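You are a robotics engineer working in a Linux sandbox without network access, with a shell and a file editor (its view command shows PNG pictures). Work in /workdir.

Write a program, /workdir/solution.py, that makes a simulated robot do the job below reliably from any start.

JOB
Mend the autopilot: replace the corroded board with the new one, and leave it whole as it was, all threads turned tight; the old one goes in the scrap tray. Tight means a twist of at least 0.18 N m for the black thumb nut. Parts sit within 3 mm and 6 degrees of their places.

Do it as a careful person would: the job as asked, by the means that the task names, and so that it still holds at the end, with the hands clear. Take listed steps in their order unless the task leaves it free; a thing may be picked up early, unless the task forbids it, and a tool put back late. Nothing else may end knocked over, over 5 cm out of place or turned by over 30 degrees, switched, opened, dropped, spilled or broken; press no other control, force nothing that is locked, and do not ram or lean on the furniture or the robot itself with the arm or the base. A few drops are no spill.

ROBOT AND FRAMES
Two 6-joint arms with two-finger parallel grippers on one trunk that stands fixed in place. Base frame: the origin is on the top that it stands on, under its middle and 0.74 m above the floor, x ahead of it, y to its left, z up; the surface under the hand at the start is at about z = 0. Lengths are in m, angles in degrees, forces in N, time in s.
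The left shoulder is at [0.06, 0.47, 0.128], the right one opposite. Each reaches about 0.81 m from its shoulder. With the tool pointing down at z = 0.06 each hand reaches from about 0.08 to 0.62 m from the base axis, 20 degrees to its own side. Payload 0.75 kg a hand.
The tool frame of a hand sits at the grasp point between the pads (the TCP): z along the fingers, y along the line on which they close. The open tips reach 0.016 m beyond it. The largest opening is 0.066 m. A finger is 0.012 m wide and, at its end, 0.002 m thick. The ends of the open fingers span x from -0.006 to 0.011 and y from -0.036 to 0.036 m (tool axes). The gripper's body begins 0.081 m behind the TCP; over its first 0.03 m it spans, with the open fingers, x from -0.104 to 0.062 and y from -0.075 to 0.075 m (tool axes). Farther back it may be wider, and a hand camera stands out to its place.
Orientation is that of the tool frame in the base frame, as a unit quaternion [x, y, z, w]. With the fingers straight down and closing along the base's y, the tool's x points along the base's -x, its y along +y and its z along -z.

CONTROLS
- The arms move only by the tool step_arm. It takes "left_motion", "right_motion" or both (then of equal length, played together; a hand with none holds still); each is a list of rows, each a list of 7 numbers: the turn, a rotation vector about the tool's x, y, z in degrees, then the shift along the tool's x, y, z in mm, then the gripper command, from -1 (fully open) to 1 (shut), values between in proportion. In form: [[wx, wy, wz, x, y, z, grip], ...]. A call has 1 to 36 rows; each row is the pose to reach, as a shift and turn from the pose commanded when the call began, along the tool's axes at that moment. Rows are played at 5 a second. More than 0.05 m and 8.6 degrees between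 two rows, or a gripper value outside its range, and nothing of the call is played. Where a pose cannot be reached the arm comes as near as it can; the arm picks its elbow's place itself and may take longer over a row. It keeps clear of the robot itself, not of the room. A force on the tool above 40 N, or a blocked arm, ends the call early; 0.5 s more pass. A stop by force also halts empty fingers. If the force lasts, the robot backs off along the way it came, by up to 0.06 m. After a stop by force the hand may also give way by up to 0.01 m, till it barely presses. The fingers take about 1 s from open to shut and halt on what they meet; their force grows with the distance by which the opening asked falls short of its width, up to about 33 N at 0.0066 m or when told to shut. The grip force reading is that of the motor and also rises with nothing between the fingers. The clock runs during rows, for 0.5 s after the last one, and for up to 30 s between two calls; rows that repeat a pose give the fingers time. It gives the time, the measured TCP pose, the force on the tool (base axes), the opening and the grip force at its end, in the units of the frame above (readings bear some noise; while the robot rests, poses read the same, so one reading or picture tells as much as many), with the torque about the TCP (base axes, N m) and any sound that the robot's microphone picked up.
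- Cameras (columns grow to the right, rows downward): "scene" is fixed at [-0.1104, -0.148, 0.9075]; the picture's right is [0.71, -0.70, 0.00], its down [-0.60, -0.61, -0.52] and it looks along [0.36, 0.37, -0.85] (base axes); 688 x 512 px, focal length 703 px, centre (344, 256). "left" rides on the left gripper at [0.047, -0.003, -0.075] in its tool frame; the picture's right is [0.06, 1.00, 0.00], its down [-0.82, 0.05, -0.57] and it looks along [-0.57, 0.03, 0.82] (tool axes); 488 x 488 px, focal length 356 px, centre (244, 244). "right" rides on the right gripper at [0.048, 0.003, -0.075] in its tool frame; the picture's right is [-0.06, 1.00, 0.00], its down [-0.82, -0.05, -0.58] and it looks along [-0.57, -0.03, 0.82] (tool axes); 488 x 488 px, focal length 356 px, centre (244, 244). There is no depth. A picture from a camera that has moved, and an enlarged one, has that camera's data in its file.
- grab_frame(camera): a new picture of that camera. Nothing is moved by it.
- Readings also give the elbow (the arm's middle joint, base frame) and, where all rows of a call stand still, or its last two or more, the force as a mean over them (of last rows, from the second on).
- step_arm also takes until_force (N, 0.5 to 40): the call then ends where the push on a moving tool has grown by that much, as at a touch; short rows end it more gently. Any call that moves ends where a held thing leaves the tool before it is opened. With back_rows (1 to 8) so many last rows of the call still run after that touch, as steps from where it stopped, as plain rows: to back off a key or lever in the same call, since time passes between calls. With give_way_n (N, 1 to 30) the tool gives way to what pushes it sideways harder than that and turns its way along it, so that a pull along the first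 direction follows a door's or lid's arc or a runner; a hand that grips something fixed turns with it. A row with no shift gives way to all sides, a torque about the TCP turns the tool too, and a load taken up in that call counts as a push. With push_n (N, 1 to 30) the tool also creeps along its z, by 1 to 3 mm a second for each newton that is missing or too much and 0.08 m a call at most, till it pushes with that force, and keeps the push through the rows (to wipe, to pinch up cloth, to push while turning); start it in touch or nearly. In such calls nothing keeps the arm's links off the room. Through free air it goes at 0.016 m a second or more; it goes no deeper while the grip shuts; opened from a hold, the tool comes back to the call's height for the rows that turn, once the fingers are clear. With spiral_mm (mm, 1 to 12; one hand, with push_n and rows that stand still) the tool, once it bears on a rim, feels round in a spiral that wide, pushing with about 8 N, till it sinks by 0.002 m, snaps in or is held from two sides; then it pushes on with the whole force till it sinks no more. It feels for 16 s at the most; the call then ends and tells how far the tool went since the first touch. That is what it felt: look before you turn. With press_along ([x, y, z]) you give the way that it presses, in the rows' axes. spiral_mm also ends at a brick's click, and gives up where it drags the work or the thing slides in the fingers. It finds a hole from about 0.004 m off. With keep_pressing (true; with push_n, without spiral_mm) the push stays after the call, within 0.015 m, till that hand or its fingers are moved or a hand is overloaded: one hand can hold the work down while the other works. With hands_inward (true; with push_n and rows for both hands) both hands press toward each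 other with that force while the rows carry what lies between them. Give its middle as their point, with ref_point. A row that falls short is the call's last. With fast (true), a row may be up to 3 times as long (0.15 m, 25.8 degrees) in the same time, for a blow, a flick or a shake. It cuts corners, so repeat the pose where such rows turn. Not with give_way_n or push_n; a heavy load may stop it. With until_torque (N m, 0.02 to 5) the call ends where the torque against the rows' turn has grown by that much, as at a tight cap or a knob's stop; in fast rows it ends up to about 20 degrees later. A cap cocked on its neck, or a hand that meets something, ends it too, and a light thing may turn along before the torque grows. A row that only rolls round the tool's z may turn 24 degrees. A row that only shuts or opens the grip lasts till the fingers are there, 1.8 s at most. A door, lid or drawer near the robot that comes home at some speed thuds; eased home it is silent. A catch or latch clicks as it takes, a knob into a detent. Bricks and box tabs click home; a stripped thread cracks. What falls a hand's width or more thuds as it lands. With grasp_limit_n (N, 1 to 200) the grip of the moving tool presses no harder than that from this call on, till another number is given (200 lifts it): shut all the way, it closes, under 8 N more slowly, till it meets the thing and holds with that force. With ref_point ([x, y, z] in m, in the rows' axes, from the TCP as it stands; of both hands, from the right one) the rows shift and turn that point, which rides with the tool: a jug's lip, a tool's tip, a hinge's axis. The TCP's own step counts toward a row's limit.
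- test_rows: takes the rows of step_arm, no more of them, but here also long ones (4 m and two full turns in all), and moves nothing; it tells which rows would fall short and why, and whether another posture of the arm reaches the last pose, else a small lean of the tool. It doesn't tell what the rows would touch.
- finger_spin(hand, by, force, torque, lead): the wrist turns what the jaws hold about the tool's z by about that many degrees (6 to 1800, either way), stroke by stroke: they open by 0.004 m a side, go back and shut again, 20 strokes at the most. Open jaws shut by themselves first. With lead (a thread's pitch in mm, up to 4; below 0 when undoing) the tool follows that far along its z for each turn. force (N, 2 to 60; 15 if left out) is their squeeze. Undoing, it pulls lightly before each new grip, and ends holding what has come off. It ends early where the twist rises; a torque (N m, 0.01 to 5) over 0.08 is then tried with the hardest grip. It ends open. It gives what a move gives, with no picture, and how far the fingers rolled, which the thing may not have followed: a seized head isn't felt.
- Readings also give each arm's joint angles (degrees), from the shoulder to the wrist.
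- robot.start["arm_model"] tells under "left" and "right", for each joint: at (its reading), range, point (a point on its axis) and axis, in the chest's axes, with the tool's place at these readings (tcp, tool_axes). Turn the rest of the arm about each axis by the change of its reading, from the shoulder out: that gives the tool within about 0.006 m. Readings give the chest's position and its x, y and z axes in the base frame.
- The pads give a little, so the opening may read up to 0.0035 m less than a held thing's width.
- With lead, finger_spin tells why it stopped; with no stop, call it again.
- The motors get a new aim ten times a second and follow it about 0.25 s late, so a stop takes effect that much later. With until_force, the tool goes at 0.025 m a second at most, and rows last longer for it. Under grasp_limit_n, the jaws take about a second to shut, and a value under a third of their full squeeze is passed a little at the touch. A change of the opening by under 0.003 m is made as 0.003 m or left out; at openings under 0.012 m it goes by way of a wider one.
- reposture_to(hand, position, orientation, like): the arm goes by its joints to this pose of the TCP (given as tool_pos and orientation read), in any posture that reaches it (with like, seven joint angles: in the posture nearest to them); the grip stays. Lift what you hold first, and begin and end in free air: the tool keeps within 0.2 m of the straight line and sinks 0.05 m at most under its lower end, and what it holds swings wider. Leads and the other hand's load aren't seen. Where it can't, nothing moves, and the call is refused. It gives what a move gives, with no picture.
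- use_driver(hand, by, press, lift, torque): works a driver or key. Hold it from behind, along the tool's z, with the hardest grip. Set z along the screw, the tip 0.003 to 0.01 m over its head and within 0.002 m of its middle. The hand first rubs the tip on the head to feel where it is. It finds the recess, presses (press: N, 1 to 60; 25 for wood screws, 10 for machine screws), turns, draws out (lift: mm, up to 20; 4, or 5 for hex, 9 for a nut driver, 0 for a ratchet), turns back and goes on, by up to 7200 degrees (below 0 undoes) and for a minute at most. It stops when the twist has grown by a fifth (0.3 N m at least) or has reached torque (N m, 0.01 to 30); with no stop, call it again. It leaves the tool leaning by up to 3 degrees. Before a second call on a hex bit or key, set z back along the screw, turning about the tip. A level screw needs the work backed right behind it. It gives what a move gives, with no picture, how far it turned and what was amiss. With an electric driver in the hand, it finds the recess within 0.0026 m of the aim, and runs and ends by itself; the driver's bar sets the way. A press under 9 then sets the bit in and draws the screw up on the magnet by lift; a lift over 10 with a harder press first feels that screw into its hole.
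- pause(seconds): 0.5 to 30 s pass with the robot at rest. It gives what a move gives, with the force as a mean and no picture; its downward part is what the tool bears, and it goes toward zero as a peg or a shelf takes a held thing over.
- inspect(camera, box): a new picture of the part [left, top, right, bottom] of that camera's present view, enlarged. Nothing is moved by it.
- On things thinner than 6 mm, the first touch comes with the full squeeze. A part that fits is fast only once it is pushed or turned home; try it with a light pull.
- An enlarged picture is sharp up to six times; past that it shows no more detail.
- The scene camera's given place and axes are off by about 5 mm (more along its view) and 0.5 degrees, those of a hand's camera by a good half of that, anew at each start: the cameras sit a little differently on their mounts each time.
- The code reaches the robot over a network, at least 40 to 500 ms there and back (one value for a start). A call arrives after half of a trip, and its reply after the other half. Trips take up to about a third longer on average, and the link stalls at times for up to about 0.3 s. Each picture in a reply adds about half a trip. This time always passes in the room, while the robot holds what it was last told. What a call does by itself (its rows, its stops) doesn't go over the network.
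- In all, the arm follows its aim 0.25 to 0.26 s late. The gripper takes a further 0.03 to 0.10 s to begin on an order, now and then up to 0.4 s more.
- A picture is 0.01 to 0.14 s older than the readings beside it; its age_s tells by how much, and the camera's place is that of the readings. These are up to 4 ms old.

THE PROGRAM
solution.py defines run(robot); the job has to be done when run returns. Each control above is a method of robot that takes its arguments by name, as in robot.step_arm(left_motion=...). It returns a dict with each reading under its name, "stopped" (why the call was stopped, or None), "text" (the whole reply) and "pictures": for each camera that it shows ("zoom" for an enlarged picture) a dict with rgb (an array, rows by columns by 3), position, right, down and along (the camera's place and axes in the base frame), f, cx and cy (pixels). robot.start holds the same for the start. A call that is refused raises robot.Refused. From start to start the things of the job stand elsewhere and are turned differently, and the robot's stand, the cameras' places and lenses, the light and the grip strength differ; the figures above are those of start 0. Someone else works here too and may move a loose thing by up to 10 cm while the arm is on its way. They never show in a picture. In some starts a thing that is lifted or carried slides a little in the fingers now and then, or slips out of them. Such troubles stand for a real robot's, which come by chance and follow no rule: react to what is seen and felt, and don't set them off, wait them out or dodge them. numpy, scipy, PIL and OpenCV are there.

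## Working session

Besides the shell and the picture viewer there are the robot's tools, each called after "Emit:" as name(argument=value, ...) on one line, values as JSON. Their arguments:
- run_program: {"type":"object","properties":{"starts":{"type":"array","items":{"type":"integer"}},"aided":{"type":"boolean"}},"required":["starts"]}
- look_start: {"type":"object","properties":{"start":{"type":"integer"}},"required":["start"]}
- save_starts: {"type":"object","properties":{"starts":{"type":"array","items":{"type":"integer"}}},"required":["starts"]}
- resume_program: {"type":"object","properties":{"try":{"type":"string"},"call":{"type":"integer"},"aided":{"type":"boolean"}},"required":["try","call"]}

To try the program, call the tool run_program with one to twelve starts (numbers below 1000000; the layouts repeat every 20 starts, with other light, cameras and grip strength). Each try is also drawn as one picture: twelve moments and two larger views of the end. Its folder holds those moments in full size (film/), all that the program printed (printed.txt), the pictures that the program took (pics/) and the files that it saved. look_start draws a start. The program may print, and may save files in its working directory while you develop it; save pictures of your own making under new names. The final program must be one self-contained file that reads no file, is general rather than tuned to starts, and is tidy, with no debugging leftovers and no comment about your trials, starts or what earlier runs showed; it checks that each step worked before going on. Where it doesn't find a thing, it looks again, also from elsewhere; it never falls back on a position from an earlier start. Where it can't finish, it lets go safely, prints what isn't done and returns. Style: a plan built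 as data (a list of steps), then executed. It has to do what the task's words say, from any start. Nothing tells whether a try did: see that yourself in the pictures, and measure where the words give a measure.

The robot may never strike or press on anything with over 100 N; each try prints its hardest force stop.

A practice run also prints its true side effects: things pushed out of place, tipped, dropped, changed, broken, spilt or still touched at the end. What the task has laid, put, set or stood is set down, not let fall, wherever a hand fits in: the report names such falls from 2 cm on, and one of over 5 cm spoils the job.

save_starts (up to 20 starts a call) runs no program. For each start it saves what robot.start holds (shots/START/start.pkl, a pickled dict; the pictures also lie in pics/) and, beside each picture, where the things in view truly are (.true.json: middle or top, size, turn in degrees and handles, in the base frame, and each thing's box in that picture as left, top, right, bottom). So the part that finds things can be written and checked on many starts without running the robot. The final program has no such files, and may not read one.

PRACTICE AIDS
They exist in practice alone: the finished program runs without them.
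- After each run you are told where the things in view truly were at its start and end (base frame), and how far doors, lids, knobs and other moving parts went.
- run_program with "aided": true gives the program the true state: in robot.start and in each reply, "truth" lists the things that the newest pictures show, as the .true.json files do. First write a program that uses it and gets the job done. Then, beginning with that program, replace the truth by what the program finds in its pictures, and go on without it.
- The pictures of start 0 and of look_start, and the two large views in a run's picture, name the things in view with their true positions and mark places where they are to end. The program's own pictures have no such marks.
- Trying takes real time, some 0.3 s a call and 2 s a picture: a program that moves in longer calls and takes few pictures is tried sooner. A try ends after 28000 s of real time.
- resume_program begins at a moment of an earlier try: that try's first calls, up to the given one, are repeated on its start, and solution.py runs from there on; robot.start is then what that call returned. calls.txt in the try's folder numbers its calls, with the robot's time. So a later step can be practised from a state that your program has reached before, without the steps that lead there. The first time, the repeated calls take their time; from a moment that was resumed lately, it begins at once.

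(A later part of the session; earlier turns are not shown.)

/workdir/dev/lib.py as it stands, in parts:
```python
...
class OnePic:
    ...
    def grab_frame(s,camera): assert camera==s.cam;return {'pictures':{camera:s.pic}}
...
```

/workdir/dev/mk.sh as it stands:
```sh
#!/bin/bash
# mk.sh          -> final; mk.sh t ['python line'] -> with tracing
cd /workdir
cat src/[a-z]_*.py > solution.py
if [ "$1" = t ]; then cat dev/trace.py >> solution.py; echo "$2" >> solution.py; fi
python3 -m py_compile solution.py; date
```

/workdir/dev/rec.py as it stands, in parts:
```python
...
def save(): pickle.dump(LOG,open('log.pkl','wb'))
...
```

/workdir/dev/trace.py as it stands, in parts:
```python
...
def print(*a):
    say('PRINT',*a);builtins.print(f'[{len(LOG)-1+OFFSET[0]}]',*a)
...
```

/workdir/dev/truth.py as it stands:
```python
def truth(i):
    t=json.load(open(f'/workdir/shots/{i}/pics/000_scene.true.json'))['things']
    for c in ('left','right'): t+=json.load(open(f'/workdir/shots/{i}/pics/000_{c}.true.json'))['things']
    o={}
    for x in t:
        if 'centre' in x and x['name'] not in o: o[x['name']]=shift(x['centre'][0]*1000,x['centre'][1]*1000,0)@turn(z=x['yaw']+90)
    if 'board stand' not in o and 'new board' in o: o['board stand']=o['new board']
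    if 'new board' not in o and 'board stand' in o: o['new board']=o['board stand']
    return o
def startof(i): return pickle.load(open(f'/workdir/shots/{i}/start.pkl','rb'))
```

```bash
cd /workdir && grep -l "slipped" runs/*/printed.txt | tr '\n' ' '; echo; ls runs | sed 's/_.*//' | sort | uniq -c | awk '{printf "%s:%s ",$2,$1}'; echo; awk '$2>315 && $2<385' runs/027_start6709/calls.txt | sed 's/ s step_arm//; s/ s grab_frame/G/' | tr '\n' ';'; echo;  awk '$2>500 && $2<600' runs/027_start8911/calls.txt | sed 's/ s step_arm//; s/ s grab_frame/G/' | tr '\n' ';'; python3 -c "
from PIL import Image
n=['145_left','154_left','156_left','159_left','166_left','263_left']
W=Image.new('RGB',(400*3,400*2))
for i,k in enumerate(n):
    W.paste(Image.open(f'runs/027_start12315/pics/{k}.png').convert('RGB').resize((400,400)),(400*(i%3),400*(i//3)))
W.save('/tmp/m.png')
"; cat dev/trace.py
```

```text
runs/024_start74/printed.txt runs/024_start75/printed.txt runs/024_start76/printed.txt runs/024_start77/printed.txt runs/024_start78/printed.txt runs/024_start79/printed.txt runs/024_start80/printed.txt runs/024_start81/printed.txt runs/025_start103/printed.txt runs/026_start112/printed.txt runs/027_start12315/printed.txt runs/027_start6709/printed.txt runs/027_start8911/printed.txt 
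002:1 003:1 004:1 005:1 006:1 007:1 008:1 009:1 010:1 011:1 012:1 013:1 014:1 015:1 016:1 017:1 018:3 019:12 020:12 021:12 022:12 023:1 024:8 025:12 026:12 027:12 
126 316.2;127 317.4;128 319.8;129 321.0;130 321.1G;131 322.2G;132 328.4;133 334.7;134 334.8G;135 336.6;136 339.0;137 339.1G;138 341.8;139 343.1;140 345.8;141 347.6;142 349.0;143 351.2;144 356.9;145 358.1;146 358.1G;147 365.1;148 365.1G;149 366.9;150 369.1;151 369.1G;152 371.9;153 373.1;154 375.7;155 380.7;156 380.8G;157 383.5;
223 500.2;224 501.4;225 501.5G;226 506.4;227 506.5G;228 508.4;229 510.8;230 510.9G;231 514.0;232 515.2;233 517.5;234 525.0;235 525.1G;236 532.1;237 533.7;238 534.9;239 537.1;240 538.3;241 538.4G;242 540.4G;243 545.4;244 545.5G;245 546.9;246 549.4;247 549.5G;248 551.8;249 553.0;250 555.4;251 560.4;252 560.5G;253 563.0;254 563.1G;255 565.9;256 567.7;257 569.7;258 571.3;259 575.1;260 576.5;261 578.2;262 579.2;263 583.0;264 584.1;265 589.9;266 590.9;267 594.7;268 595.7;

import pickle, time, glob
LOG=[];OFFSET=[0]
np.set_printoptions(precision=1,suppress=True,linewidth=200)
class Rec:
    def __init__(s,robot):
        s.r=robot; s.start=robot.start; s.Refused=robot.Refused; s.last=s.seen=s.start; LOG.append(('start',{},s.start))
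    def __getattr__(s,n):
        def f(**k):
            t=time.time();r=getattr(s.r,n)(**k);r['wall']=time.time()-t
            LOG.append((n,k,r))
            if 'left_tool_pos' in r:
                s.last=r
                ex=[l[:110] for l in r['text'].split('\n') if l.startswith(('heard','stopped'))]
                if ex: say('    !',ex)
            if r.get('truth'): s.seen=r
            return r
        return f
import builtins
def say(*a):
    with open('trace.txt','a') as f: builtins.print(f'[{len(LOG)-1+OFFSET[0]}]',*a,file=f)
def print(*a):
    say('PRINT',*a);builtins.print(f'[{len(LOG)-1+OFFSET[0]}]',*a)
TN={'cover':'cover','bar':'bar','nut':'nut','stand':'stand','tray':'tray','leaflet':'leaflet','new board':'new','old board':'corroded','autopilot':'cover'}
OFF=[np.zeros(3)]
def tru(name,T):
    key=next((v for k,v in TN.items() if k in name),'?');r=next((r for n,k,r in LOG[::-1] if r.get('truth')),None)
    c=[(np.array(t['centre'])*1000+OFF[0],t) for t in (r['truth'] if r else []) if key in t['name'] and 'centre' in t]
    if not c: return ''
    p,t=min(c,key=lambda x:norm(x[0][:2]-T[:2,3]));h={'cover':54,'bar':6,'nut':8,'new':33,'corroded':33,'stand':7.5,'tray':17.5}.get(key,0)
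    return f"err {apply(T,(0,0,h))-p} yaw {(yaw_of(T)-t['yaw']-90+90)%180-90:.0f} tilt {t['tilt']}"
def patch(cls,name):
    def deco(f):
        old=getattr(cls,name);setattr(cls,name,lambda *a,**k:f(old,*a,**k))
    return deco
FITS=[];_locate=locate
def locate(*a,**k):
    f=_locate(*a,**k);FITS.append(f);return f
def fs(fits): return ' '.join(f'{f.support:.2f},{f.balance:.2f}/{f.count:.0f}' for f in fits)
@patch(Bench,'take_bearings')
def _(old,s,view,arm,*a,**k):
    p=arm.pose;n=len(FITS);ok=old(s,view,arm,*a,**k);say('  bearings',arm.hand,ok,fs(FITS[n:]),gap(p,arm.pose),'at',arm.pose[:3,3]);return ok
@patch(Bench,'find')
def _(old,s,view,arm,thing,*a,**k):
    p=thing.pose;n=len(FITS);ok=old(s,view,arm,thing,*a,**k);T=thing.pose
    if ok and thing.name=='autopilot':
        c=[t for t in LOG[0][2].get('truth',[]) if 'cover' in t['name'] and 'centre' in t]
        if c: OFF[0]=(T[:3,3]-np.array(c[0]['centre'])*1000)*(1,1,0)
    say('  find',thing.name,arm.hand if arm else 'scene',ok,fs(FITS[n:]),*([f'agr {view.agreement(thing.shape,T):.2f}',T[:3,3],round(yaw_of(T)),'moved',gap(p,T)[[0,1,5]] if p is not None else '',tru(thing.name,T)] if ok else []));return ok
@patch(Arm,'_measure_hold')
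def _(old,s,view):
    h=s.hold;n=len(FITS);old(s,view);say('  hold',s.load.name,fs(FITS[n:]),gap(h,s.hold),tru(s.load.name,s.pose@s.hold))
@patch(Arm,'lower')
def _(old,s,goal,*a,**k):
    m=gap(goal,s.pose);h=old(s,goal,*a,**k);say('  lower from',m,'to',gap(goal,s.pose),'push',s.robot.last[s.hand+'_ft_force'][2]);return h
@patch(Arm,'press')
def _(old,s,n,*a,**k):
    p=s.pose;r=old(s,n,*a,**k)
    if n: say('  press',n,s.robot.last[s.hand+'_ft_force'],gap(p,s.pose))
    return r
@patch(Arm,'roll_to')
def _(old,s,roll,*a,**k):
    r=old(s,roll,*a,**k)
    if s.grip==1: say(f'  roll {s.roll:.0f} twist {s.twist:.2f} op {s.opening:.1f}',s.pose[:3,3])
    return r
@patch(Job,'choose')
def _(old,s,thing,places):
    r=old(s,thing,places)
    if not r: say('  choose',thing.name,'NONE');return r
    arm,g=r;say('  choose',thing.name,arm.hand,'lean',round(np.degrees(np.arcsin(g[0,2]*g[1,1]-g[1,2]*g[0,1]))),'yaw',round(yaw_of(thing.pose@g@DOWN)));return arm,g
@patch(Job,'lift')
def _(old,s,arm,thing,grasp,*a,**k):
    say('  lift',thing.name,'miss',gap(thing.pose@grasp,arm.pose),'op',round(arm.opening,1))
    COUNT[thing.name]=COUNT.get(thing.name,0)+1
    rng=np.random.default_rng(int(abs(arm.pose[0,3])*1000))
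    if SLIP and rng.random()<SLIP and COUNT[thing.name]<4:
        g=Arm.glide
        def glide(self,goal,**k):
            Arm.glide=g;h=rng.uniform(8,22);say('FORCED slip',thing.name,round(h));g(self,shift(z=h)@self.pose,pace=9)
            self._read(self.robot.step_arm(**{self.hand+'_motion':[[0]*6+[1-2*(self.opening+6)/66]]}))
            self.grip=1-2*self.opening/66;g(self,shift(z=25)@self.pose);self.fingers_to(0)
        Arm.glide=glide
    return old(s,arm,thing,grasp,*a,**k)
COUNT={};SLIP=0
@patch(Bench,'fallen_back')
def _(old,s,view,thing):
    n=len(FITS);ok=old(s,view,thing);say('  fallen back',thing.name,ok,fs(FITS[n:]),*([thing.on.name,thing.local[:3,3],rotvec(thing.local),tru(thing.name,thing.pose)] if ok else []));return ok
@patch(Bench,'check_seat')
def _(old,s,view,thing):
    n=len(FITS);p=thing.pose
    try: return old(s,view,thing)
    finally: say('  seat',thing.name,fs(FITS[n:]),gap(p,FITS[-1].pose),tru(thing.name,p))
FORCE=set()
@patch(Job,'take')
def _(old,s,thing,places):
    if thing.name in FORCE and places.on is s.autopilot and not s.holder(thing):
        FORCE.discard(thing.name);g=thing.grasps;keep=g.costs.copy();rng=np.random.default_rng(int(abs(thing.pose[0,3])*1000))
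        if thing.threaded: g.costs=keep+np.where(np.abs(g.poses[:,2,2]+np.cos(np.radians(rng.choice([20,40]))))<0.01,0,50)
        if thing.name=='bar': g.costs=keep+np.where(np.abs(g.poses[:,1,3])>30,0,50)
        say('FORCED relay',thing.name)
        try: arm=old(s,thing,places if thing.name=='bar' else s.stopovers(thing,places))
        finally: g.costs=keep
        if thing.name=='new board': s.set_down(arm,s.stopovers(thing,places))
    return old(s,thing,places)
JOB=[None]
@patch(Arm,'look')
def _(old,s):
    if SAVE: checkpoint(f'look{len(LOG)}',JOB[0])
    return old(s)
@patch(Job,'overview')
def _(old,s):
    if SAVE: checkpoint(f'look{len(LOG)}',JOB[0])
    return old(s)
def checkpoint(name,state):
    class P(pickle.Pickler):
        def persistent_id(s,o):
            if isinstance(o,Rec): return 'R'
            if isinstance(o,type) and globals().get(o.__name__) is o and o.__module__==__name__: return o.__name__
        def reducer_override(s,o):
            if not isinstance(o,(type,Rec)) and type(o).__module__==__name__ and hasattr(o,'__dict__') and globals().get(type(o).__name__) is type(o):
                return (object.__new__,(type(o),),{k:v for k,v in o.__dict__.items() if k not in('edge_maps','colours','tone','logs','maps','frame')})
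            return NotImplemented
    with open(f'ck_{name}.pkl','wb') as f: P(f).dump((len(LOG)-1+OFFSET[0],state,OFF[0]))
def restore(run,name,R):
    class U(pickle.Unpickler):
        def persistent_load(s,i): return R if i=='R' else globals()[i]
    OFFSET[0],state,OFF[0]=U(open(glob.glob(f'/workdir/runs/{run}*/ck_{name}.pkl')[0],'rb')).load()
    return state
RESUME=None;UNTIL=99;SAVE=True
def run(robot):
    R=Rec(robot);t0=time.time()
    try:
        job=restore(*RESUME,R) if RESUME else Job(R)
        JOB[0]=job
        for number,(words,action,names) in enumerate(PLAN):
            if RESUME and number<RESUME[1] or number>UNTIL: continue
            if SAVE: checkpoint(number,job)
            say('STEP',number,words,'t',R.last['time'],'wall',round(time.time()-t0))
            try: job.perform(action,names)
            except Stuck as trouble:
                job.give_up();print('STOPPED',trouble);return
        say('DONE',R.last['time'],'wall',round(time.time()-t0))
    finally:
        if SAVE: pickle.dump(LOG,open('log.pkl','wb'))
```

View /tmp/m.png

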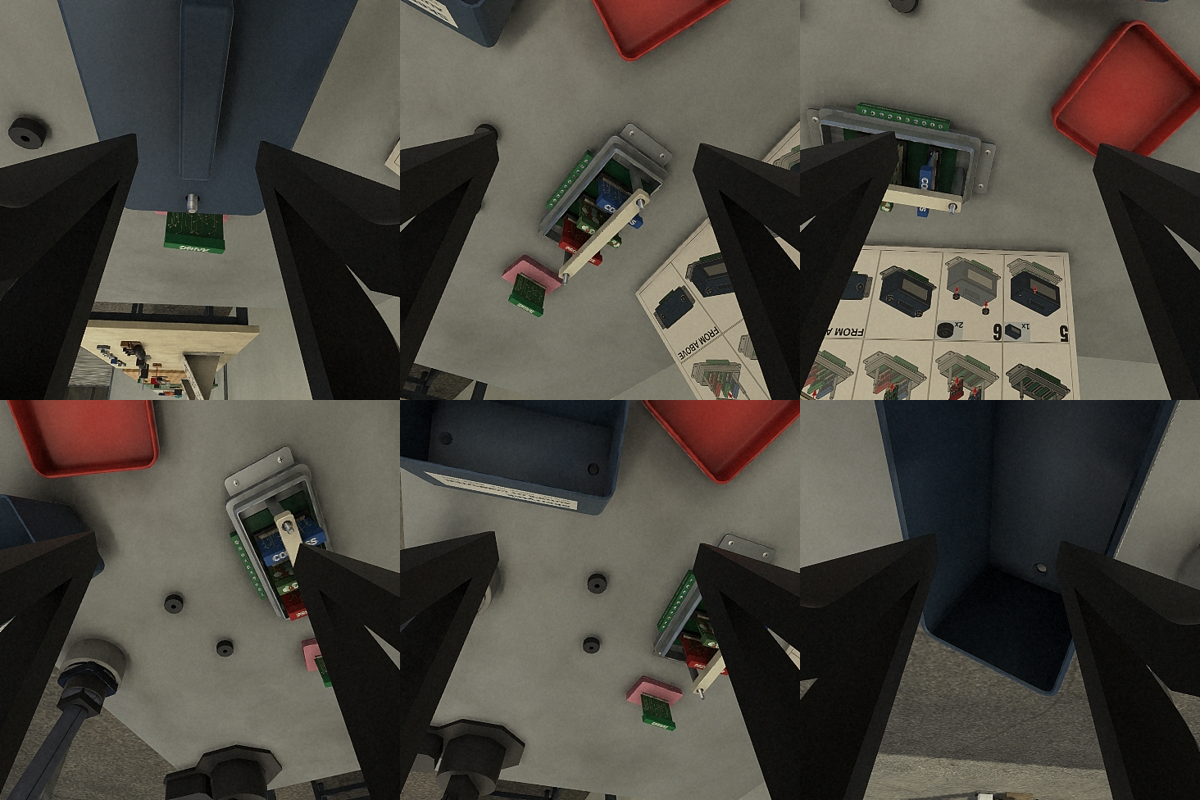

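```bash
cd /workdir && cp solution.py dev/solution_027.py; for r in 018 019 020 021 022; do echo $r $(cat runs/${r}_*/trace.txt | grep -c ' err ') $(cat runs/${r}_*/trace.txt | grep -c 'left the') $(ls -d runs/${r}_* | sed 's/.*start//' | tr '\n' ' '); done; bash dev/mk.sh t 'UNTIL=6'
```

```text
018 0 0 20 27 34
019 0 0 21 22 25 26 28 29 30 31 32 33 36 39
020 560 0 40 41 42 43 44 45 46 47 48 49 50 51
021 704 0 40 45 52 53 54 55 56 57 58 59 62 67
022 526 0 60 61 63 64 65 66 68 69 70 71 72 73
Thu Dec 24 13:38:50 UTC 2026cat: 'runs/018_*/trace.txt': No such file or directory
cat: 'runs/018_*/trace.txt': No such file or directory
cat: 'runs/019_*/trace.txt': No such file or directory
cat: 'runs/019_*/trace.txt': No such file or directory
```

Emit:
run_program(starts=[12315,6709], aided=true)

```text
start 12315: the program ran to its end; ended at 344 s after 141 calls; force stops 0; side effects: none; picture: runs/028_start12315/film.png
truly, at the start (base frame, m): autopilot cover middle [0.36, 0.05, 0.07], turned -90.0 degrees; new board middle [0.366, -0.162, 0.038], turned -99.0 degrees; black thumb nut middle [0.36, 0.126, 0.112], turned -90.0 degrees; black thumb nut middle [0.36, -0.026, 0.112], turned -90.0 degrees; scrap tray middle [0.234, 0.302, 0.018], turned -113.0 degrees; board stand middle [0.366, -0.162, 0.008], turned -99.0 degrees; leaflet middle [0.614, 0.133, 0.133], turned -81.0 degrees
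truly, at the end (base frame, m): retaining bar middle [0.153, 0.136, 0.006], turned -1.0 degrees; autopilot cover middle [0.456, 0.464, 0.054], turned -1.0 degrees; compass board middle [0.36, 0.092, 0.053], turned -90.0 degrees; processor board middle [0.36, 0.008, 0.053], turned -90.0 degrees; new board middle [0.366, -0.162, 0.038], turned -99.0 degrees; black thumb nut middle [0.183, 0.044, 0.008], turned -147.0 degrees; black thumb nut middle [0.212, -0.072, 0.008], turned -140.0 degrees; corroded board middle [0.36, 0.05, 0.053], turned -90.0 degrees; scrap tray top [0.234, 0.302, 0.004], turned -113.0 degrees; scrap tray middle [0.234, 0.302, 0.018], turned -113.0 degrees; board stand middle [0.366, -0.162, 0.008], turned -99.0 degrees; leaflet middle [0.614, 0.133, 0.133], turned -81.0 degrees

start 6709: the program ran to its end; ended at 357 s after 148 calls; force stops 0; side effects: none; picture: runs/028_start6709/film.png
truly, at the start (base frame, m): autopilot cover middle [0.31, 0.0, 0.07], turned -90.0 degrees; new board middle [0.306, -0.288, 0.038], turned -122.0 degrees; black thumb nut middle [0.31, 0.076, 0.112], turned -90.0 degrees; black thumb nut middle [0.31, -0.076, 0.112], turned -90.0 degrees; scrap tray top [0.279, 0.352, 0.004], turned -111.0 degrees; board stand middle [0.306, -0.288, 0.008], turned -122.0 degrees; leaflet middle [0.569, 0.094, 0.133], turned -97.0 degrees; scrap tray middle [0.279, 0.352, 0.018], turned -111.0 degrees
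truly, at the end (base frame, m): retaining bar middle [0.168, 0.148, 0.006], turned -89.0 degrees; autopilot cover middle [0.471, -0.391, 0.054], turned -135.0 degrees; compass board middle [0.31, 0.042, 0.053], turned -90.0 degrees; processor board middle [0.31, -0.042, 0.053], turned -90.0 degrees; new board middle [0.306, -0.288, 0.038], turned -122.0 degrees; black thumb nut middle [0.14, -0.034, 0.008], turned -137.0 degrees; black thumb nut middle [0.168, -0.153, 0.008], turned -140.0 degrees; corroded board middle [0.31, 0.0, 0.053], turned -90.0 degrees; scrap tray top [0.279, 0.352, 0.004], turned -111.0 degrees; scrap tray middle [0.279, 0.352, 0.018], turned -111.0 degrees; board stand middle [0.306, -0.288, 0.008], turned -122.0 degrees; leaflet middle [0.569, 0.094, 0.133], turned -97.0 degrees
```

```bash
cd /workdir && sed -n '/STEP 5/,$p' runs/028_start12315/trace.txt | cut -c1-200; echo; sed -n '/STEP 6/,$p' runs/028_start6709/trace.txt | cut -c1-200; sed -n 108,122p runs/028_start12315/calls.txt | tr '\n' ';'; cat dev/lib.py
```

```text
[104] STEP 5 lift off the cover t 257.1 wall 213
[105]   choose cover left lean 20 yaw -90
[108]   bearings left True 0.87,0.82/268 [-0.2 -0.1  0.2 -0.  -0.2  0. ] at [367.4  62.6 211. ]
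[111]   bearings left True 0.84,0.82/286 [ 0.4  0.   0.1  0.1 -0.   0. ] at [368.2  34.8 152. ]
[114]   lift cover miss [-0.3  0.1 -2.4 -0.  -0.1 -0.1] op 13.7
[117]   hold cover 0.76,0.65/272 [ 0.1  0.2  0.2 -0.2 -0.1 -0. ] err [-2.1 -0.7 -0.9] yaw 1 tilt 0
[117]   bearings left False  [ 0.  0.  0.  0. -0.  0.] at [459.2 452.8 151.8]
[118]   lower from [-0.8  2.8 44.1 -0.  -0.   0.6] to [ 1.4 -1.8 -1.2  0.3 -0.5 -0.4] push 5.0
[123]   find cover left True 0.79,0.78/301 agr 1.00 [461.6 449.6   0. ] 89 moved [ 1.6 -0.4 -0.7] err [-2.7  1.1  0. ] yaw 0 tilt 0
[123] STEP 6 lift off the bar t 303.7 wall 247
[124]   choose bar left lean 10 yaw -90
[126]   bearings left True 0.84,0.79/613 [ 0.3  0.5  0.1 -0.   0.1  0. ] at [368.8  45.6 198.4]
[129]   bearings left True 0.82,0.77/690 [-0.1  0.1  0.   0.   0.1 -0. ] at [370.6  35.8 132.9]
[132]   lift bar miss [ 0.1 -0.3 -1.4 -0.2 -0.1  0.4] op 14.8
[135]   hold bar 0.77,0.76/318 [-0.2 -0.   0.8  0.1  0.   0.1] err [-0.5 -1.7  0.1] yaw 1 tilt 0
[135]   bearings left True 0.78,0.70/100 [-0.8 -0.  -0.3 -0.1 -0.  -0. ] at [161.9 119.8  65. ]
[136]     ! ['stopped in row 14 (left hand): the force on the tool changed by as much as was asked; the commanded pose now l']
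[136]   lower from [ 0.  -0.2 45.9 -0.5 -0.2 -0.3] to [-0.3 -1.2 -0.2 -0.3 -0.1 -0.2] push 0.3
[141]   find bar left True 0.83,0.82/207 agr 1.00 [160.5 118.7   0. ] 90 moved [ 0.5 -1.3 -0.1] err [-0.9 -1.8  0. ] yaw 1 tilt 0
[141] DONE 343.9 wall 274

[130] STEP 6 lift off the bar t 316.8 wall 259
[131]   find leaflet scene False 0.47,0.36/188 0.24,0.24/80 0.24,0.20/83 0.24,0.19/80
[131]   choose bar left lean 10 yaw -90
[134]   bearings left True 0.74,0.70/571 [ 0.5  0.2 -0.2 -0.   0.1  0. ] at [301.9  12.8 194.6]
[137]   bearings left True 0.75,0.69/632 [-0.2 -0.1 -0.2  0.   0.  -0. ] at [302.7   1.3 134. ]
[139]   lift bar miss [-1.1  1.2 -2.2  0.5  0.2 -0.2] op 14.9
[142]   hold bar 0.73,0.72/260 [-0.  -0.   0.3  0.   0.  -0.3] err [ 0.2  0.6 -1.3] yaw 0 tilt 1
[142]   bearings left False  [ 0.  0.  0. -0.  0. -0.] at [160.6 147.   64.5]
[143]     ! ['stopped in row 14 (left hand): the force on the tool changed by as much as was asked; the commanded pose now l']
[143]   lower from [ 0.7 -2.3 46.7 -0.5 -0.3  0.4] to [-0.1  0.3 -0.8  0.2 -0.   0.3] push -0.1
[148]   find bar left True 0.80,0.73/196 agr 1.00 [159.9 151.4   0. ] 1 moved [-0.1  1.4  0.6] err [-0.6  1.4 -0. ] yaw -0 tilt 0
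[148] DONE 356.6 wall 286
108 270.6 s grab_frame;109 272.3 s step_arm;110 274.9 s step_arm;111 275.0 s grab_frame;112 277.6 s step_arm;113 279.6 s step_arm;114 280.9 s step_arm;115 284.8 s step_arm;116 292.7 s step_arm;117 292.9 s grab_frame;118 297.2 s step_arm;119 299.0 s step_arm;120 300.3 s step_arm;121 302.6 s step_arm;122 303.7 s step_arm;import sys,os,pickle,json,glob,time
_src=''.join(open(f).read() for f in sorted(glob.glob('/workdir/src/[a-z]_*.py')))
open('/tmp/_all.py','w').write(_src)
exec(compile(_src,'/tmp/_all.py','exec'))
from PIL import Image
np.set_printoptions(precision=2,suppress=True,linewidth=200)
def loadlog(run): return pickle.load(open(glob.glob(f'/workdir/runs/{run}*/log.pkl')[0],'rb'))
exec(open('/workdir/dev/truth.py').read())
def draw(v,scene,S=2,gain=1.0):
    im=cv2.resize(np.clip(v.tone*float(gain),0,255).astype(np.uint8),None,fx=S,fy=S,interpolation=cv2.INTER_CUBIC)
    for i,(s,T) in enumerate(scene):
        p,n,w=v.contour(s,T,[x for j,x in enumerate(scene) if j!=i],spacing=4)
        for u,ww in zip(v.project(apply(T,p)),w):
            cv2.circle(im,tuple(np.round(((u+.5)*S-.5)*16).astype(int)),int(6*S),(255,255,0) if ww>=1 else (255,0,255),-1,cv2.LINE_AA,4)
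    return im
def tile(ims,out='/tmp/m.png',cols=2):
    h=max(i.shape[0] for i in ims);w=max(i.shape[1] for i in ims)
    W=np.zeros((h*((len(ims)+cols-1)//cols),w*cols,3),np.uint8)
    for k,i in enumerate(ims): W[h*(k//cols):h*(k//cols)+i.shape[0],w*(k%cols):w*(k%cols)+i.shape[1]]=i
    Image.fromarray(W).save(out)
class Replay:
    class Refused(Exception): pass
    def __init__(s,L,i=1): s.L=L;s.i=i;s.start=L[0][2];s.last=L[0][2]
    def __getattr__(s,n):
        def f(**k):
            m,k0,r=s.L[s.i];assert m==n,(m,n,s.i);s.i+=1;return r
        return f
class OnePic:
    def __init__(s,run,n):
        d=glob.glob(f'/workdir/runs/{run}*')[0]
        calls=[int(l.split()[0]) for l in open(d+'/calls.txt') if 'grab_frame' in l]
        files=[f for f in sorted(glob.glob(d+'/pics/*.png'),key=lambda f:int(os.path.basename(f).split('_')[0])) if not os.path.basename(f).startswith('000')]
        own=looks(run);f=files[own.index(n)+len(files)-len(calls)] if len(files)>=len(calls) else files[own.index(n)]
        s.cam=f[:-4].split('_')[-1];s.pic=json.load(open(f[:-4]+'.json'));s.pic['rgb']=np.array(Image.open(f).convert('RGB'));s.dir=d
    def grab_frame(s,camera): assert camera==s.cam;return {'pictures':{camera:s.pic}}
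def at(run,n):
    """job state just before picture n of the run"""
    R=OnePic(run,n)
    class U(pickle.Unpickler):
        def persistent_load(s,i): return R if i=='R' else globals()[i]
    _,job,off=U(open(f'{R.dir}/ck_look{n}.pkl','rb')).load()
    job.off=off;job.cam=R.cam
    job.arm=dict(zip(('left','right'),job.arms)).get(job.cam)
    for t in job.bench.things.values():
        f=_FRESH[t.name];t.shape=f.shape;t.grasps=f.grasps
    return job
_FRESH=make_things()
def looks(run): return sorted(int(os.path.basename(f)[7:-4]) for f in glob.glob(f'/workdir/runs/{run}*/ck_look*.pkl'))
def viewof(job): return job.arm.look() if job.arm else job.overview()
```

```bash
cd /workdir && cat > solution.py <<'EOF'
def run(robot):
    print(robot.start["text"][:1500])
    for c in ("scene","left"):
        robot.grab_frame(camera=c)
EOF
```

```text
(no output)
```

Emit:
resume_program(try="027_start12315", call=116)

```text
start 12315: the program ran to its end; ended at 291 s after 2 calls; force stops 0; side effects: pilot cover is still touched; picture: runs/029_start12315/film.png
truly, at the start (base frame, m): autopilot cover middle [0.36, 0.05, 0.07], turned -90.0 degrees; new board middle [0.366, -0.162, 0.038], turned -99.0 degrees; black thumb nut middle [0.36, 0.126, 0.112], turned -90.0 degrees; black thumb nut middle [0.36, -0.026, 0.112], turned -90.0 degrees; scrap tray middle [0.234, 0.302, 0.018], turned -113.0 degrees; board stand middle [0.366, -0.162, 0.008], turned -99.0 degrees; leaflet middle [0.614, 0.133, 0.133], turned -81.0 degrees
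truly, at the end (base frame, m): retaining bar middle [0.36, 0.05, 0.093], turned -90.0 degrees; autopilot cover middle [0.361, 0.049, 0.185], turned -90.0 degrees; compass board middle [0.36, 0.092, 0.053], turned -90.0 degrees; processor board middle [0.36, 0.008, 0.053], turned -90.0 degrees; new board middle [0.366, -0.162, 0.038], turned -99.0 degrees; black thumb nut middle [0.183, 0.046, 0.008], turned -139.0 degrees; black thumb nut middle [0.211, -0.072, 0.008], turned -142.0 degrees; corroded board middle [0.36, 0.05, 0.053], turned -90.0 degrees; scrap tray top [0.234, 0.302, 0.004], turned -113.0 degrees; leaflet middle [0.614, 0.133, 0.133], turned -81.0 degrees; board stand middle [0.366, -0.162, 0.008], turned -99.0 degrees; scrap tray middle [0.234, 0.302, 0.018], turned -113.0 degrees
time: 289.9
left_tool_pos: [0.361, 0.0538, 0.2425]
left_orientation: [0.661, 0.727, -0.145, 0.118]
left_ft_force: [-6.3, 6.6, -5.9]
left_torque: [-0.07, -0.02, -0.08]
left_opening: 0.0137
left_gripper_force: 28.5
left_joint angles: [48.4, 20.7, 0.0, 61.5, 15.0, 82.4, -36.1]
left_elbow: [0.1668, 0.349, 0.3881]
right_tool_pos: [0.2579, -0.3966, 0.2899]
right_orientation: [-0.702, 0.712, 0.015, -0.015]
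right_ft_force: [1.7, 2.0, 0.7]
right_torque: [-0.05, -0.03, -0.04]
right_opening: 0.0657
right_gripper_force: 0.1
right_joint angles: [19.6, -25.2, 0.0, 102.8, 0.8, 104.7, -69.5]
right_elbow: [-0.0101, -0.4951, 0.4251]
left joints allow a turn about the tool's z of: [140.0, -210.0]
chest position: [-0.0001, 0.0, 0.128]
chest axes: [[1.0, 0.0, 0.0], [0.0, 1.0, 0.0], [0.0, 0.0, 1.0]]
```

Emit:
resume_program(try="027_start12315", call=117)

```text
start 12315: the program ran to its end; ended at 294 s after 2 calls; force stops 0; side effects: none; picture: runs/030_start12315/film.png
truly, at the start (base frame, m): autopilot cover middle [0.36, 0.05, 0.07], turned -90.0 degrees; new board middle [0.366, -0.162, 0.038], turned -99.0 degrees; black thumb nut middle [0.36, 0.126, 0.112], turned -90.0 degrees; black thumb nut middle [0.36, -0.026, 0.112], turned -90.0 degrees; scrap tray middle [0.234, 0.302, 0.018], turned -113.0 degrees; board stand middle [0.366, -0.162, 0.008], turned -99.0 degrees; leaflet middle [0.614, 0.133, 0.133], turned -81.0 degrees
truly, at the end (base frame, m): retaining bar middle [0.36, 0.05, 0.093], turned -90.0 degrees; autopilot cover middle [0.054, 0.196, 0.051], turned 7.0 degrees; compass board middle [0.36, 0.092, 0.053], turned -90.0 degrees; processor board middle [0.36, 0.008, 0.053], turned -90.0 degrees; new board middle [0.366, -0.162, 0.038], turned -99.0 degrees; black thumb nut middle [0.183, 0.046, 0.008], turned -139.0 degrees; black thumb nut middle [0.211, -0.072, 0.008], turned -142.0 degrees; corroded board middle [0.36, 0.05, 0.053], turned -90.0 degrees; scrap tray top [0.234, 0.302, 0.004], turned -113.0 degrees; scrap tray middle [0.234, 0.302, 0.018], turned -113.0 degrees; board stand middle [0.366,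 -0.162, 0.008], turned -99.0 degrees; leaflet middle [0.614, 0.133, 0.133], turned -81.0 degrees
time: 293.5
left_tool_pos: [0.2733, 0.158, 0.2944]
left_orientation: [0.66, 0.726, -0.145, 0.126]
left_ft_force: [1.1, -2.3, 2.9]
left_torque: [0.09, 0.1, 0.01]
left_opening: 0.0
left_gripper_force: 22.2
left_joint angles: [47.8, -6.8, 0.0, 87.9, 15.2, 82.7, -36.6]
left_elbow: [0.0758, 0.453, 0.4331]
right_tool_pos: [0.2582, -0.3965, 0.2899]
right_orientation: [-0.702, 0.712, 0.015, -0.014]
right_ft_force: [1.1, 1.3, 1.1]
right_torque: [-0.08, 0.05, -0.01]
right_opening: 0.0657
right_gripper_force: 0.1
right_joint angles: [19.6, -25.3, 0.0, 102.8, 0.8, 104.6, -69.5]
right_elbow: [-0.0101, -0.4951, 0.4251]
left joints allow a turn about the tool's z of: [130.0, -210.0]
chest position: [-0.0001, 0.0, 0.128]
chest axes: [[1.0, 0.0, 0.0], [0.0, 1.0, 0.0], [0.0, 0.0, 1.0]]
heard: thud
stopped in row 7 (left hand): the held thing left the tool; the commanded pose is now the measured one
```

```bash
cd /workdir && awk '$2>440 && $2<502' runs/027_start8911/calls.txt | sed 's/ s step_arm//; s/ s grab_frame/G/' | tr '\n' ';'; grep -c "left the" runs/019_*/printed.txt runs/018_*/printed.txt | tr '\n' ' ' | sed 's/runs.//g; s/.printed.txt//g'; df -h /workdir | tail -1; bash dev/mk.sh t
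```

```text
195 443.3;196 443.4G;197 446.0;198 446.1G;199 448.4;200 450.2;201 452.8;202 454.4;203 455.6;204 457.8;205 459.1;206 459.1G;207 460.4G;208 465.9;209 466.0G;210 473.8;211 473.9G;212 480.1;213 480.2G;214 481.9;215 484.4;216 484.4G;217 487.6;218 488.8;219 491.1;220 492.7;221 494.1;222 496.6;223 500.2;224 501.4;225 501.5G;019_start21:0 019_start22:0 019_start25:0 019_start26:0 019_start28:0 019_start29:0 019_start30:0 019_start31:0 019_start32:0 019_start33:0 019_start36:0 019_start39:0 018_start20:0 018_start27:0 018_start34:0 /dev/vda        252G   13G   70G  15% /
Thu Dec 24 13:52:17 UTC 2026
```

Emit:
run_program(starts=[216,317,418,519,620,721,822,923,1024,1125,1226,1327])

```text
start 216: the program ran to its end; ended at 927 s after 370 calls; force stops 0; side effects: none; picture: runs/031_start216/film.png
truly, at the start (base frame, m): autopilot cover middle [0.21, 0.0, 0.07], turned -90.0 degrees; new board middle [0.28, -0.262, 0.038], turned -61.0 degrees; black thumb nut middle [0.21, 0.076, 0.112], turned -90.0 degrees; black thumb nut middle [0.21, -0.076, 0.112], turned -90.0 degrees; scrap tray top [0.182, 0.235, 0.004], turned -129.0 degrees; leaflet middle [0.437, 0.121, 0.133], turned -104.0 degrees; board stand middle [0.28, -0.262, 0.008], turned -61.0 degrees; scrap tray middle [0.182, 0.235, 0.018], turned -129.0 degrees
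truly, at the end (base frame, m): autopilot cover middle [0.209, 0.0, 0.07], turned -90.0 degrees; black thumb nut middle [0.21, 0.076, 0.112], turned 3.0 degrees; black thumb nut middle [0.21, -0.076, 0.112], turned 19.0 degrees; corroded board middle [0.183, 0.238, 0.037], turned -83.0 degrees; scrap tray top [0.183, 0.235, 0.004], turned -128.0 degrees; board stand middle [0.28, -0.262, 0.008], turned -61.0 degrees; scrap tray middle [0.183, 0.235, 0.018], turned -128.0 degrees; leaflet middle [0.437, 0.121, 0.133], turned -104.0 degrees
[298]   the left nut isn't where it was

start 317: the program ran to its end; ended at 873 s after 347 calls; force stops 0; side effects: none; picture: runs/031_start317/film.png
truly, at the start (base frame, m): autopilot cover middle [0.21, 0.0, 0.07], turned -90.0 degrees; new board middle [0.267, -0.186, 0.038], turned -52.0 degrees; black thumb nut middle [0.21, 0.076, 0.112], turned -90.0 degrees; black thumb nut middle [0.21, -0.076, 0.112], turned -90.0 degrees; scrap tray top [0.12, 0.226, 0.004], turned -51.0 degrees; board stand middle [0.267, -0.186, 0.008], turned -52.0 degrees; leaflet middle [0.48, -0.019, 0.133], turned -85.0 degrees; scrap tray middle [0.12, 0.226, 0.018], turned -51.0 degrees
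truly, at the end (base frame, m): autopilot cover middle [0.21, -0.001, 0.07], turned -90.0 degrees; black thumb nut middle [0.21, 0.076, 0.112], turned 36.0 degrees; black thumb nut middle [0.21, -0.076, 0.112], turned 14.0 degrees; corroded board middle [0.122, 0.226, 0.037], turned -96.0 degrees; scrap tray top [0.12, 0.226, 0.004], turned -51.0 degrees; board stand middle [0.267, -0.187, 0.008], turned -52.0 degrees; scrap tray middle [0.12, 0.226, 0.018], turned -51.0 degrees

start 418: the program ran to its end; ended at 762 s after 345 calls; force stops 0; side effects: none; picture: runs/031_start418/film.png
truly, at the start (base frame, m): autopilot cover middle [0.36, 0.05, 0.07], turned -90.0 degrees; new board middle [0.301, -0.197, 0.038], turned -113.0 degrees; black thumb nut middle [0.36, 0.126, 0.112], turned -90.0 degrees; black thumb nut middle [0.36, -0.026, 0.112], turned -90.0 degrees; scrap tray top [0.223, 0.274, 0.004], turned -54.0 degrees; board stand middle [0.301, -0.197, 0.008], turned -113.0 degrees; scrap tray middle [0.223, 0.274, 0.018], turned -54.0 degrees; leaflet middle [0.613, 0.097, 0.133], turned -95.0 degrees
truly, at the end (base frame, m): autopilot cover middle [0.36, 0.05, 0.07], turned -90.0 degrees; black thumb nut middle [0.36, 0.126, 0.112], turned -37.0 degrees; black thumb nut middle [0.36, -0.026, 0.112], turned -17.0 degrees; corroded board middle [0.222, 0.271, 0.037], turned 141.0 degrees; scrap tray top [0.223, 0.274, 0.004], turned -54.0 degrees; scrap tray middle [0.223, 0.274, 0.018], turned -54.0 degrees; board stand middle [0.301, -0.197, 0.008], turned -113.0 degrees

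start 519: the program ran to its end; ended at 787 s after 347 calls; force stops 0; side effects: none; picture: runs/031_start519/film.png
truly, at the start (base frame, m): autopilot cover middle [0.36, -0.05, 0.07], turned -90.0 degrees; new board middle [0.21, -0.249, 0.038], turned -75.0 degrees; black thumb nut middle [0.36, 0.026, 0.112], turned -90.0 degrees; black thumb nut middle [0.36, -0.126, 0.112], turned -90.0 degrees; scrap tray top [0.349, 0.328, 0.004], turned -91.0 degrees; board stand middle [0.21, -0.249, 0.008], turned -75.0 degrees; scrap tray middle [0.349, 0.328, 0.018], turned -91.0 degrees; leaflet middle [0.584, 0.006, 0.133], turned -77.0 degrees
truly, at the end (base frame, m): autopilot cover middle [0.36, -0.049, 0.07], turned -90.0 degrees; black thumb nut middle [0.36, 0.026, 0.112], turned -48.0 degrees; black thumb nut middle [0.36, -0.126, 0.112], turned -94.0 degrees; corroded board middle [0.352, 0.329, 0.037], turned -77.0 degrees; scrap tray top [0.349, 0.328, 0.004], turned -92.0 degrees; scrap tray middle [0.349, 0.328, 0.018], turned -92.0 degrees; board stand middle [0.209, -0.249, 0.008], turned -74.0 degrees

start 620: the program ran to its end; ended at 808 s after 366 calls; force stops 0; side effects: none; picture: runs/031_start620/film.png
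truly, at the start (base frame, m): autopilot cover middle [0.36, 0.05, 0.07], turned -90.0 degrees; new board middle [0.283, -0.166, 0.038], turned -73.0 degrees; black thumb nut middle [0.36, 0.126, 0.112], turned -90.0 degrees; black thumb nut middle [0.36, -0.026, 0.112], turned -90.0 degrees; scrap tray top [0.276, 0.384, 0.004], turned -70.0 degrees; board stand middle [0.283, -0.166, 0.008], turned -73.0 degrees; scrap tray middle [0.276, 0.384, 0.018], turned -70.0 degrees; leaflet middle [0.602, 0.049, 0.133], turned -109.0 degrees
truly, at the end (base frame, m): autopilot cover middle [0.36, 0.05, 0.07], turned -90.0 degrees; black thumb nut middle [0.36, 0.126, 0.112], turned -30.0 degrees; black thumb nut middle [0.36, -0.026, 0.112], turned -41.0 degrees; corroded board middle [0.277, 0.383, 0.037], turned -39.0 degrees; scrap tray top [0.276, 0.384, 0.004], turned -70.0 degrees; scrap tray middle [0.276, 0.384, 0.018], turned -70.0 degrees; board stand middle [0.283, -0.167, 0.008], turned -73.0 degrees
[114]   the cover slipped out of the fingers

start 721: the program ran to its end; ended at 806 s after 345 calls; force stops 0; side effects: none; picture: runs/031_start721/film.png
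truly, at the start (base frame, m): autopilot cover middle [0.31, 0.0, 0.07], turned -90.0 degrees; new board middle [0.241, -0.271, 0.038], turned -101.0 degrees; black thumb nut middle [0.31, 0.076, 0.112], turned -90.0 degrees; black thumb nut middle [0.31, -0.076, 0.112], turned -90.0 degrees; scrap tray top [0.133, 0.239, 0.004], turned -66.0 degrees; leaflet middle [0.52, -0.122, 0.133], turned -77.0 degrees; board stand middle [0.241, -0.271, 0.008], turned -101.0 degrees; scrap tray middle [0.133, 0.239, 0.018], turned -66.0 degrees
truly, at the end (base frame, m): autopilot cover middle [0.309, 0.0, 0.07], turned -90.0 degrees; black thumb nut middle [0.31, 0.076, 0.112], turned -70.0 degrees; black thumb nut middle [0.31, -0.076, 0.112], turned -45.0 degrees; corroded board middle [0.132, 0.239, 0.037], turned 129.0 degrees; scrap tray top [0.133, 0.239, 0.004], turned -66.0 degrees; board stand middle [0.241, -0.27, 0.008], turned -101.0 degrees; scrap tray middle [0.133, 0.239, 0.018], turned -66.0 degrees; leaflet middle [0.52, -0.122, 0.133], turned -77.0 degrees

start 822: the program ran to its end; ended at 936 s after 373 calls; force stops 0; side effects: none; picture: runs/031_start822/film.png
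truly, at the start (base frame, m): autopilot cover middle [0.36, 0.0, 0.07], turned -90.0 degrees; new board middle [0.339, -0.262, 0.038], turned -82.0 degrees; black thumb nut middle [0.36, 0.076, 0.112], turned -90.0 degrees; black thumb nut middle [0.36, -0.076, 0.112], turned -90.0 degrees; scrap tray top [0.38, 0.313, 0.004], turned -67.0 degrees; board stand middle [0.339, -0.262, 0.008], turned -82.0 degrees; scrap tray middle [0.38, 0.313, 0.018], turned -67.0 degrees; leaflet middle [0.666, 0.103, 0.133], turned -97.0 degrees
truly, at the end (base frame, m): autopilot cover middle [0.36, 0.0, 0.07], turned -90.0 degrees; black thumb nut middle [0.36, 0.076, 0.112], turned -165.0 degrees; black thumb nut middle [0.36, -0.076, 0.112], turned -21.0 degrees; corroded board middle [0.383, 0.314, 0.037], turned -67.0 degrees; scrap tray top [0.381, 0.313, 0.004], turned -67.0 degrees; scrap tray middle [0.381, 0.313, 0.018], turned -67.0 degrees; board stand middle [0.339, -0.261, 0.008], turned -82.0 degrees

start 923: the program ran to its end; ended at 976 s after 430 calls; force stops 0; side effects: none; picture: runs/031_start923/film.png
truly, at the start (base frame, m): autopilot cover middle [0.31, 0.0, 0.07], turned -90.0 degrees; new board middle [0.175, -0.212, 0.038], turned -115.0 degrees; black thumb nut middle [0.31, 0.076, 0.112], turned -90.0 degrees; black thumb nut middle [0.31, -0.076, 0.112], turned -90.0 degrees; scrap tray top [0.153, 0.261, 0.004], turned -97.0 degrees; board stand middle [0.175, -0.212, 0.008], turned -115.0 degrees; leaflet middle [0.572, -0.05, 0.133], turned -89.0 degrees; scrap tray middle [0.153, 0.261, 0.018], turned -97.0 degrees
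truly, at the end (base frame, m): autopilot cover middle [0.309, 0.0, 0.07], turned -90.0 degrees; black thumb nut middle [0.133, -0.031, 0.008], turned -36.0 degrees; black thumb nut middle [0.31, -0.076, 0.112], turned -75.0 degrees; corroded board middle [0.149, 0.262, 0.037], turned 126.0 degrees; scrap tray top [0.153, 0.261, 0.004], turned -97.0 degrees; scrap tray middle [0.153, 0.261, 0.018], turned -97.0 degrees; board stand middle [0.175, -0.212, 0.008], turned -115.0 degrees
[138]   the bar slipped out of the fingers
[333]   the left nut hasn't caught its thread
[347]   the left nut hasn't caught its thread
[377]   the left nut hasn't caught its thread
[390]   the left nut hasn't caught its thread
[392]   the left nut slipped out of the fingers
[406]   the fingers missed the left nut
[419]   the fingers missed the left nut
[425]   the left nut isn't where it was
[430] STOPPED 8 tries have failed

start 1024: the program ran to its end; ended at 811 s after 362 calls; force stops 0; side effects: none; picture: runs/031_start1024/film.png
truly, at the start (base frame, m): autopilot cover middle [0.36, 0.05, 0.07], turned -90.0 degrees; new board middle [0.288, -0.207, 0.038], turned -73.0 degrees; black thumb nut middle [0.36, 0.126, 0.112], turned -90.0 degrees; black thumb nut middle [0.36, -0.026, 0.112], turned -90.0 degrees; scrap tray top [0.247, 0.332, 0.004], turned -119.0 degrees; board stand middle [0.288, -0.207, 0.008], turned -73.0 degrees; scrap tray middle [0.247, 0.332, 0.018], turned -119.0 degrees; leaflet middle [0.587, 0.119, 0.133], turned -103.0 degrees
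truly, at the end (base frame, m): autopilot cover middle [0.36, 0.05, 0.07], turned -90.0 degrees; black thumb nut middle [0.36, 0.126, 0.112], turned -37.0 degrees; black thumb nut middle [0.36, -0.026, 0.112], turned 161.0 degrees; corroded board middle [0.247, 0.333, 0.037], turned -44.0 degrees; scrap tray top [0.247, 0.332, 0.004], turned -119.0 degrees; scrap tray middle [0.247, 0.332, 0.018], turned -119.0 degrees; board stand middle [0.289, -0.208, 0.008], turned -73.0 degrees
[164]   the stand isn't where it was

start 1125: the program ran to its end; ended at 764 s after 346 calls; force stops 0; side effects: none; picture: runs/031_start1125/film.png
truly, at the start (base frame, m): autopilot cover middle [0.36, 0.15, 0.07], turned -90.0 degrees; new board middle [0.271, -0.071, 0.038], turned -75.0 degrees; black thumb nut middle [0.36, 0.226, 0.112], turned -90.0 degrees; black thumb nut middle [0.36, 0.074, 0.112], turned -90.0 degrees; scrap tray top [0.253, 0.368, 0.004], turned -116.0 degrees; scrap tray middle [0.253, 0.368, 0.018], turned -116.0 degrees; leaflet middle [0.672, 0.186, 0.133], turned -82.0 degrees
truly, at the end (base frame, m): autopilot cover middle [0.36, 0.149, 0.07], turned -90.0 degrees; black thumb nut middle [0.36, 0.226, 0.112], turned 62.0 degrees; black thumb nut middle [0.36, 0.074, 0.112], turned 20.0 degrees; corroded board middle [0.253, 0.366, 0.037], turned 170.0 degrees; scrap tray top [0.253, 0.368, 0.004], turned -116.0 degrees; scrap tray middle [0.253, 0.368, 0.018], turned -116.0 degrees; board stand middle [0.271, -0.071, 0.008], turned -75.0 degrees

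start 1226: the program ran to its end; ended at 775 s after 346 calls; force stops 0; side effects: none; picture: runs/031_start1226/film.png
truly, at the start (base frame, m): autopilot cover middle [0.31, 0.0, 0.07], turned -90.0 degrees; new board middle [0.238, -0.186, 0.038], turned -120.0 degrees; black thumb nut middle [0.31, 0.076, 0.112], turned -90.0 degrees; black thumb nut middle [0.31, -0.076, 0.112], turned -90.0 degrees; board stand middle [0.238, -0.186, 0.008], turned -120.0 degrees; scrap tray middle [0.215, 0.227, 0.018], turned -79.0 degrees; leaflet middle [0.584, -0.098, 0.133], turned -95.0 degrees
truly, at the end (base frame, m): autopilot cover middle [0.31, -0.001, 0.07], turned -90.0 degrees; black thumb nut middle [0.31, 0.076, 0.112], turned -45.0 degrees; black thumb nut middle [0.31, -0.076, 0.112], turned -51.0 degrees; corroded board middle [0.215, 0.225, 0.037], turned 146.0 degrees; scrap tray top [0.215, 0.226, 0.004], turned -79.0 degrees; scrap tray middle [0.215, 0.226, 0.018], turned -79.0 degrees; board stand middle [0.238, -0.186, 0.008], turned -120.0 degrees

start 1327: the program ran to its end; ended at 827 s after 355 calls; force stops 0; side effects: none; picture: runs/031_start1327/film.png
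truly, at the start (base frame, m): autopilot cover middle [0.21, -0.1, 0.07], turned -90.0 degrees; new board middle [0.05, -0.274, 0.038], turned -83.0 degrees; black thumb nut middle [0.21, -0.024, 0.112], turned -90.0 degrees; black thumb nut middle [0.21, -0.176, 0.112], turned -90.0 degrees; scrap tray top [0.187, 0.279, 0.004], turned -102.0 degrees; leaflet middle [0.472, -0.099, 0.133], turned -78.0 degrees; scrap tray middle [0.187, 0.279, 0.018], turned -102.0 degrees; board stand middle [0.05, -0.274, 0.008], turned -83.0 degrees
truly, at the end (base frame, m): autopilot cover middle [0.209, -0.1, 0.07], turned -90.0 degrees; black thumb nut middle [0.21, -0.024, 0.112], turned -3.0 degrees; black thumb nut middle [0.21, -0.176, 0.112], turned -39.0 degrees; corroded board middle [0.189, 0.279, 0.037], turned -72.0 degrees; scrap tray top [0.188, 0.278, 0.004], turned -102.0 degrees; scrap tray middle [0.188, 0.278, 0.018], turned -102.0 degrees; board stand middle [0.051, -0.274, 0.008], turned -84.0 degrees; leaflet middle [0.472, -0.099, 0.133], turned -78.0 degrees
[292]   the left nut isn't where it was
```

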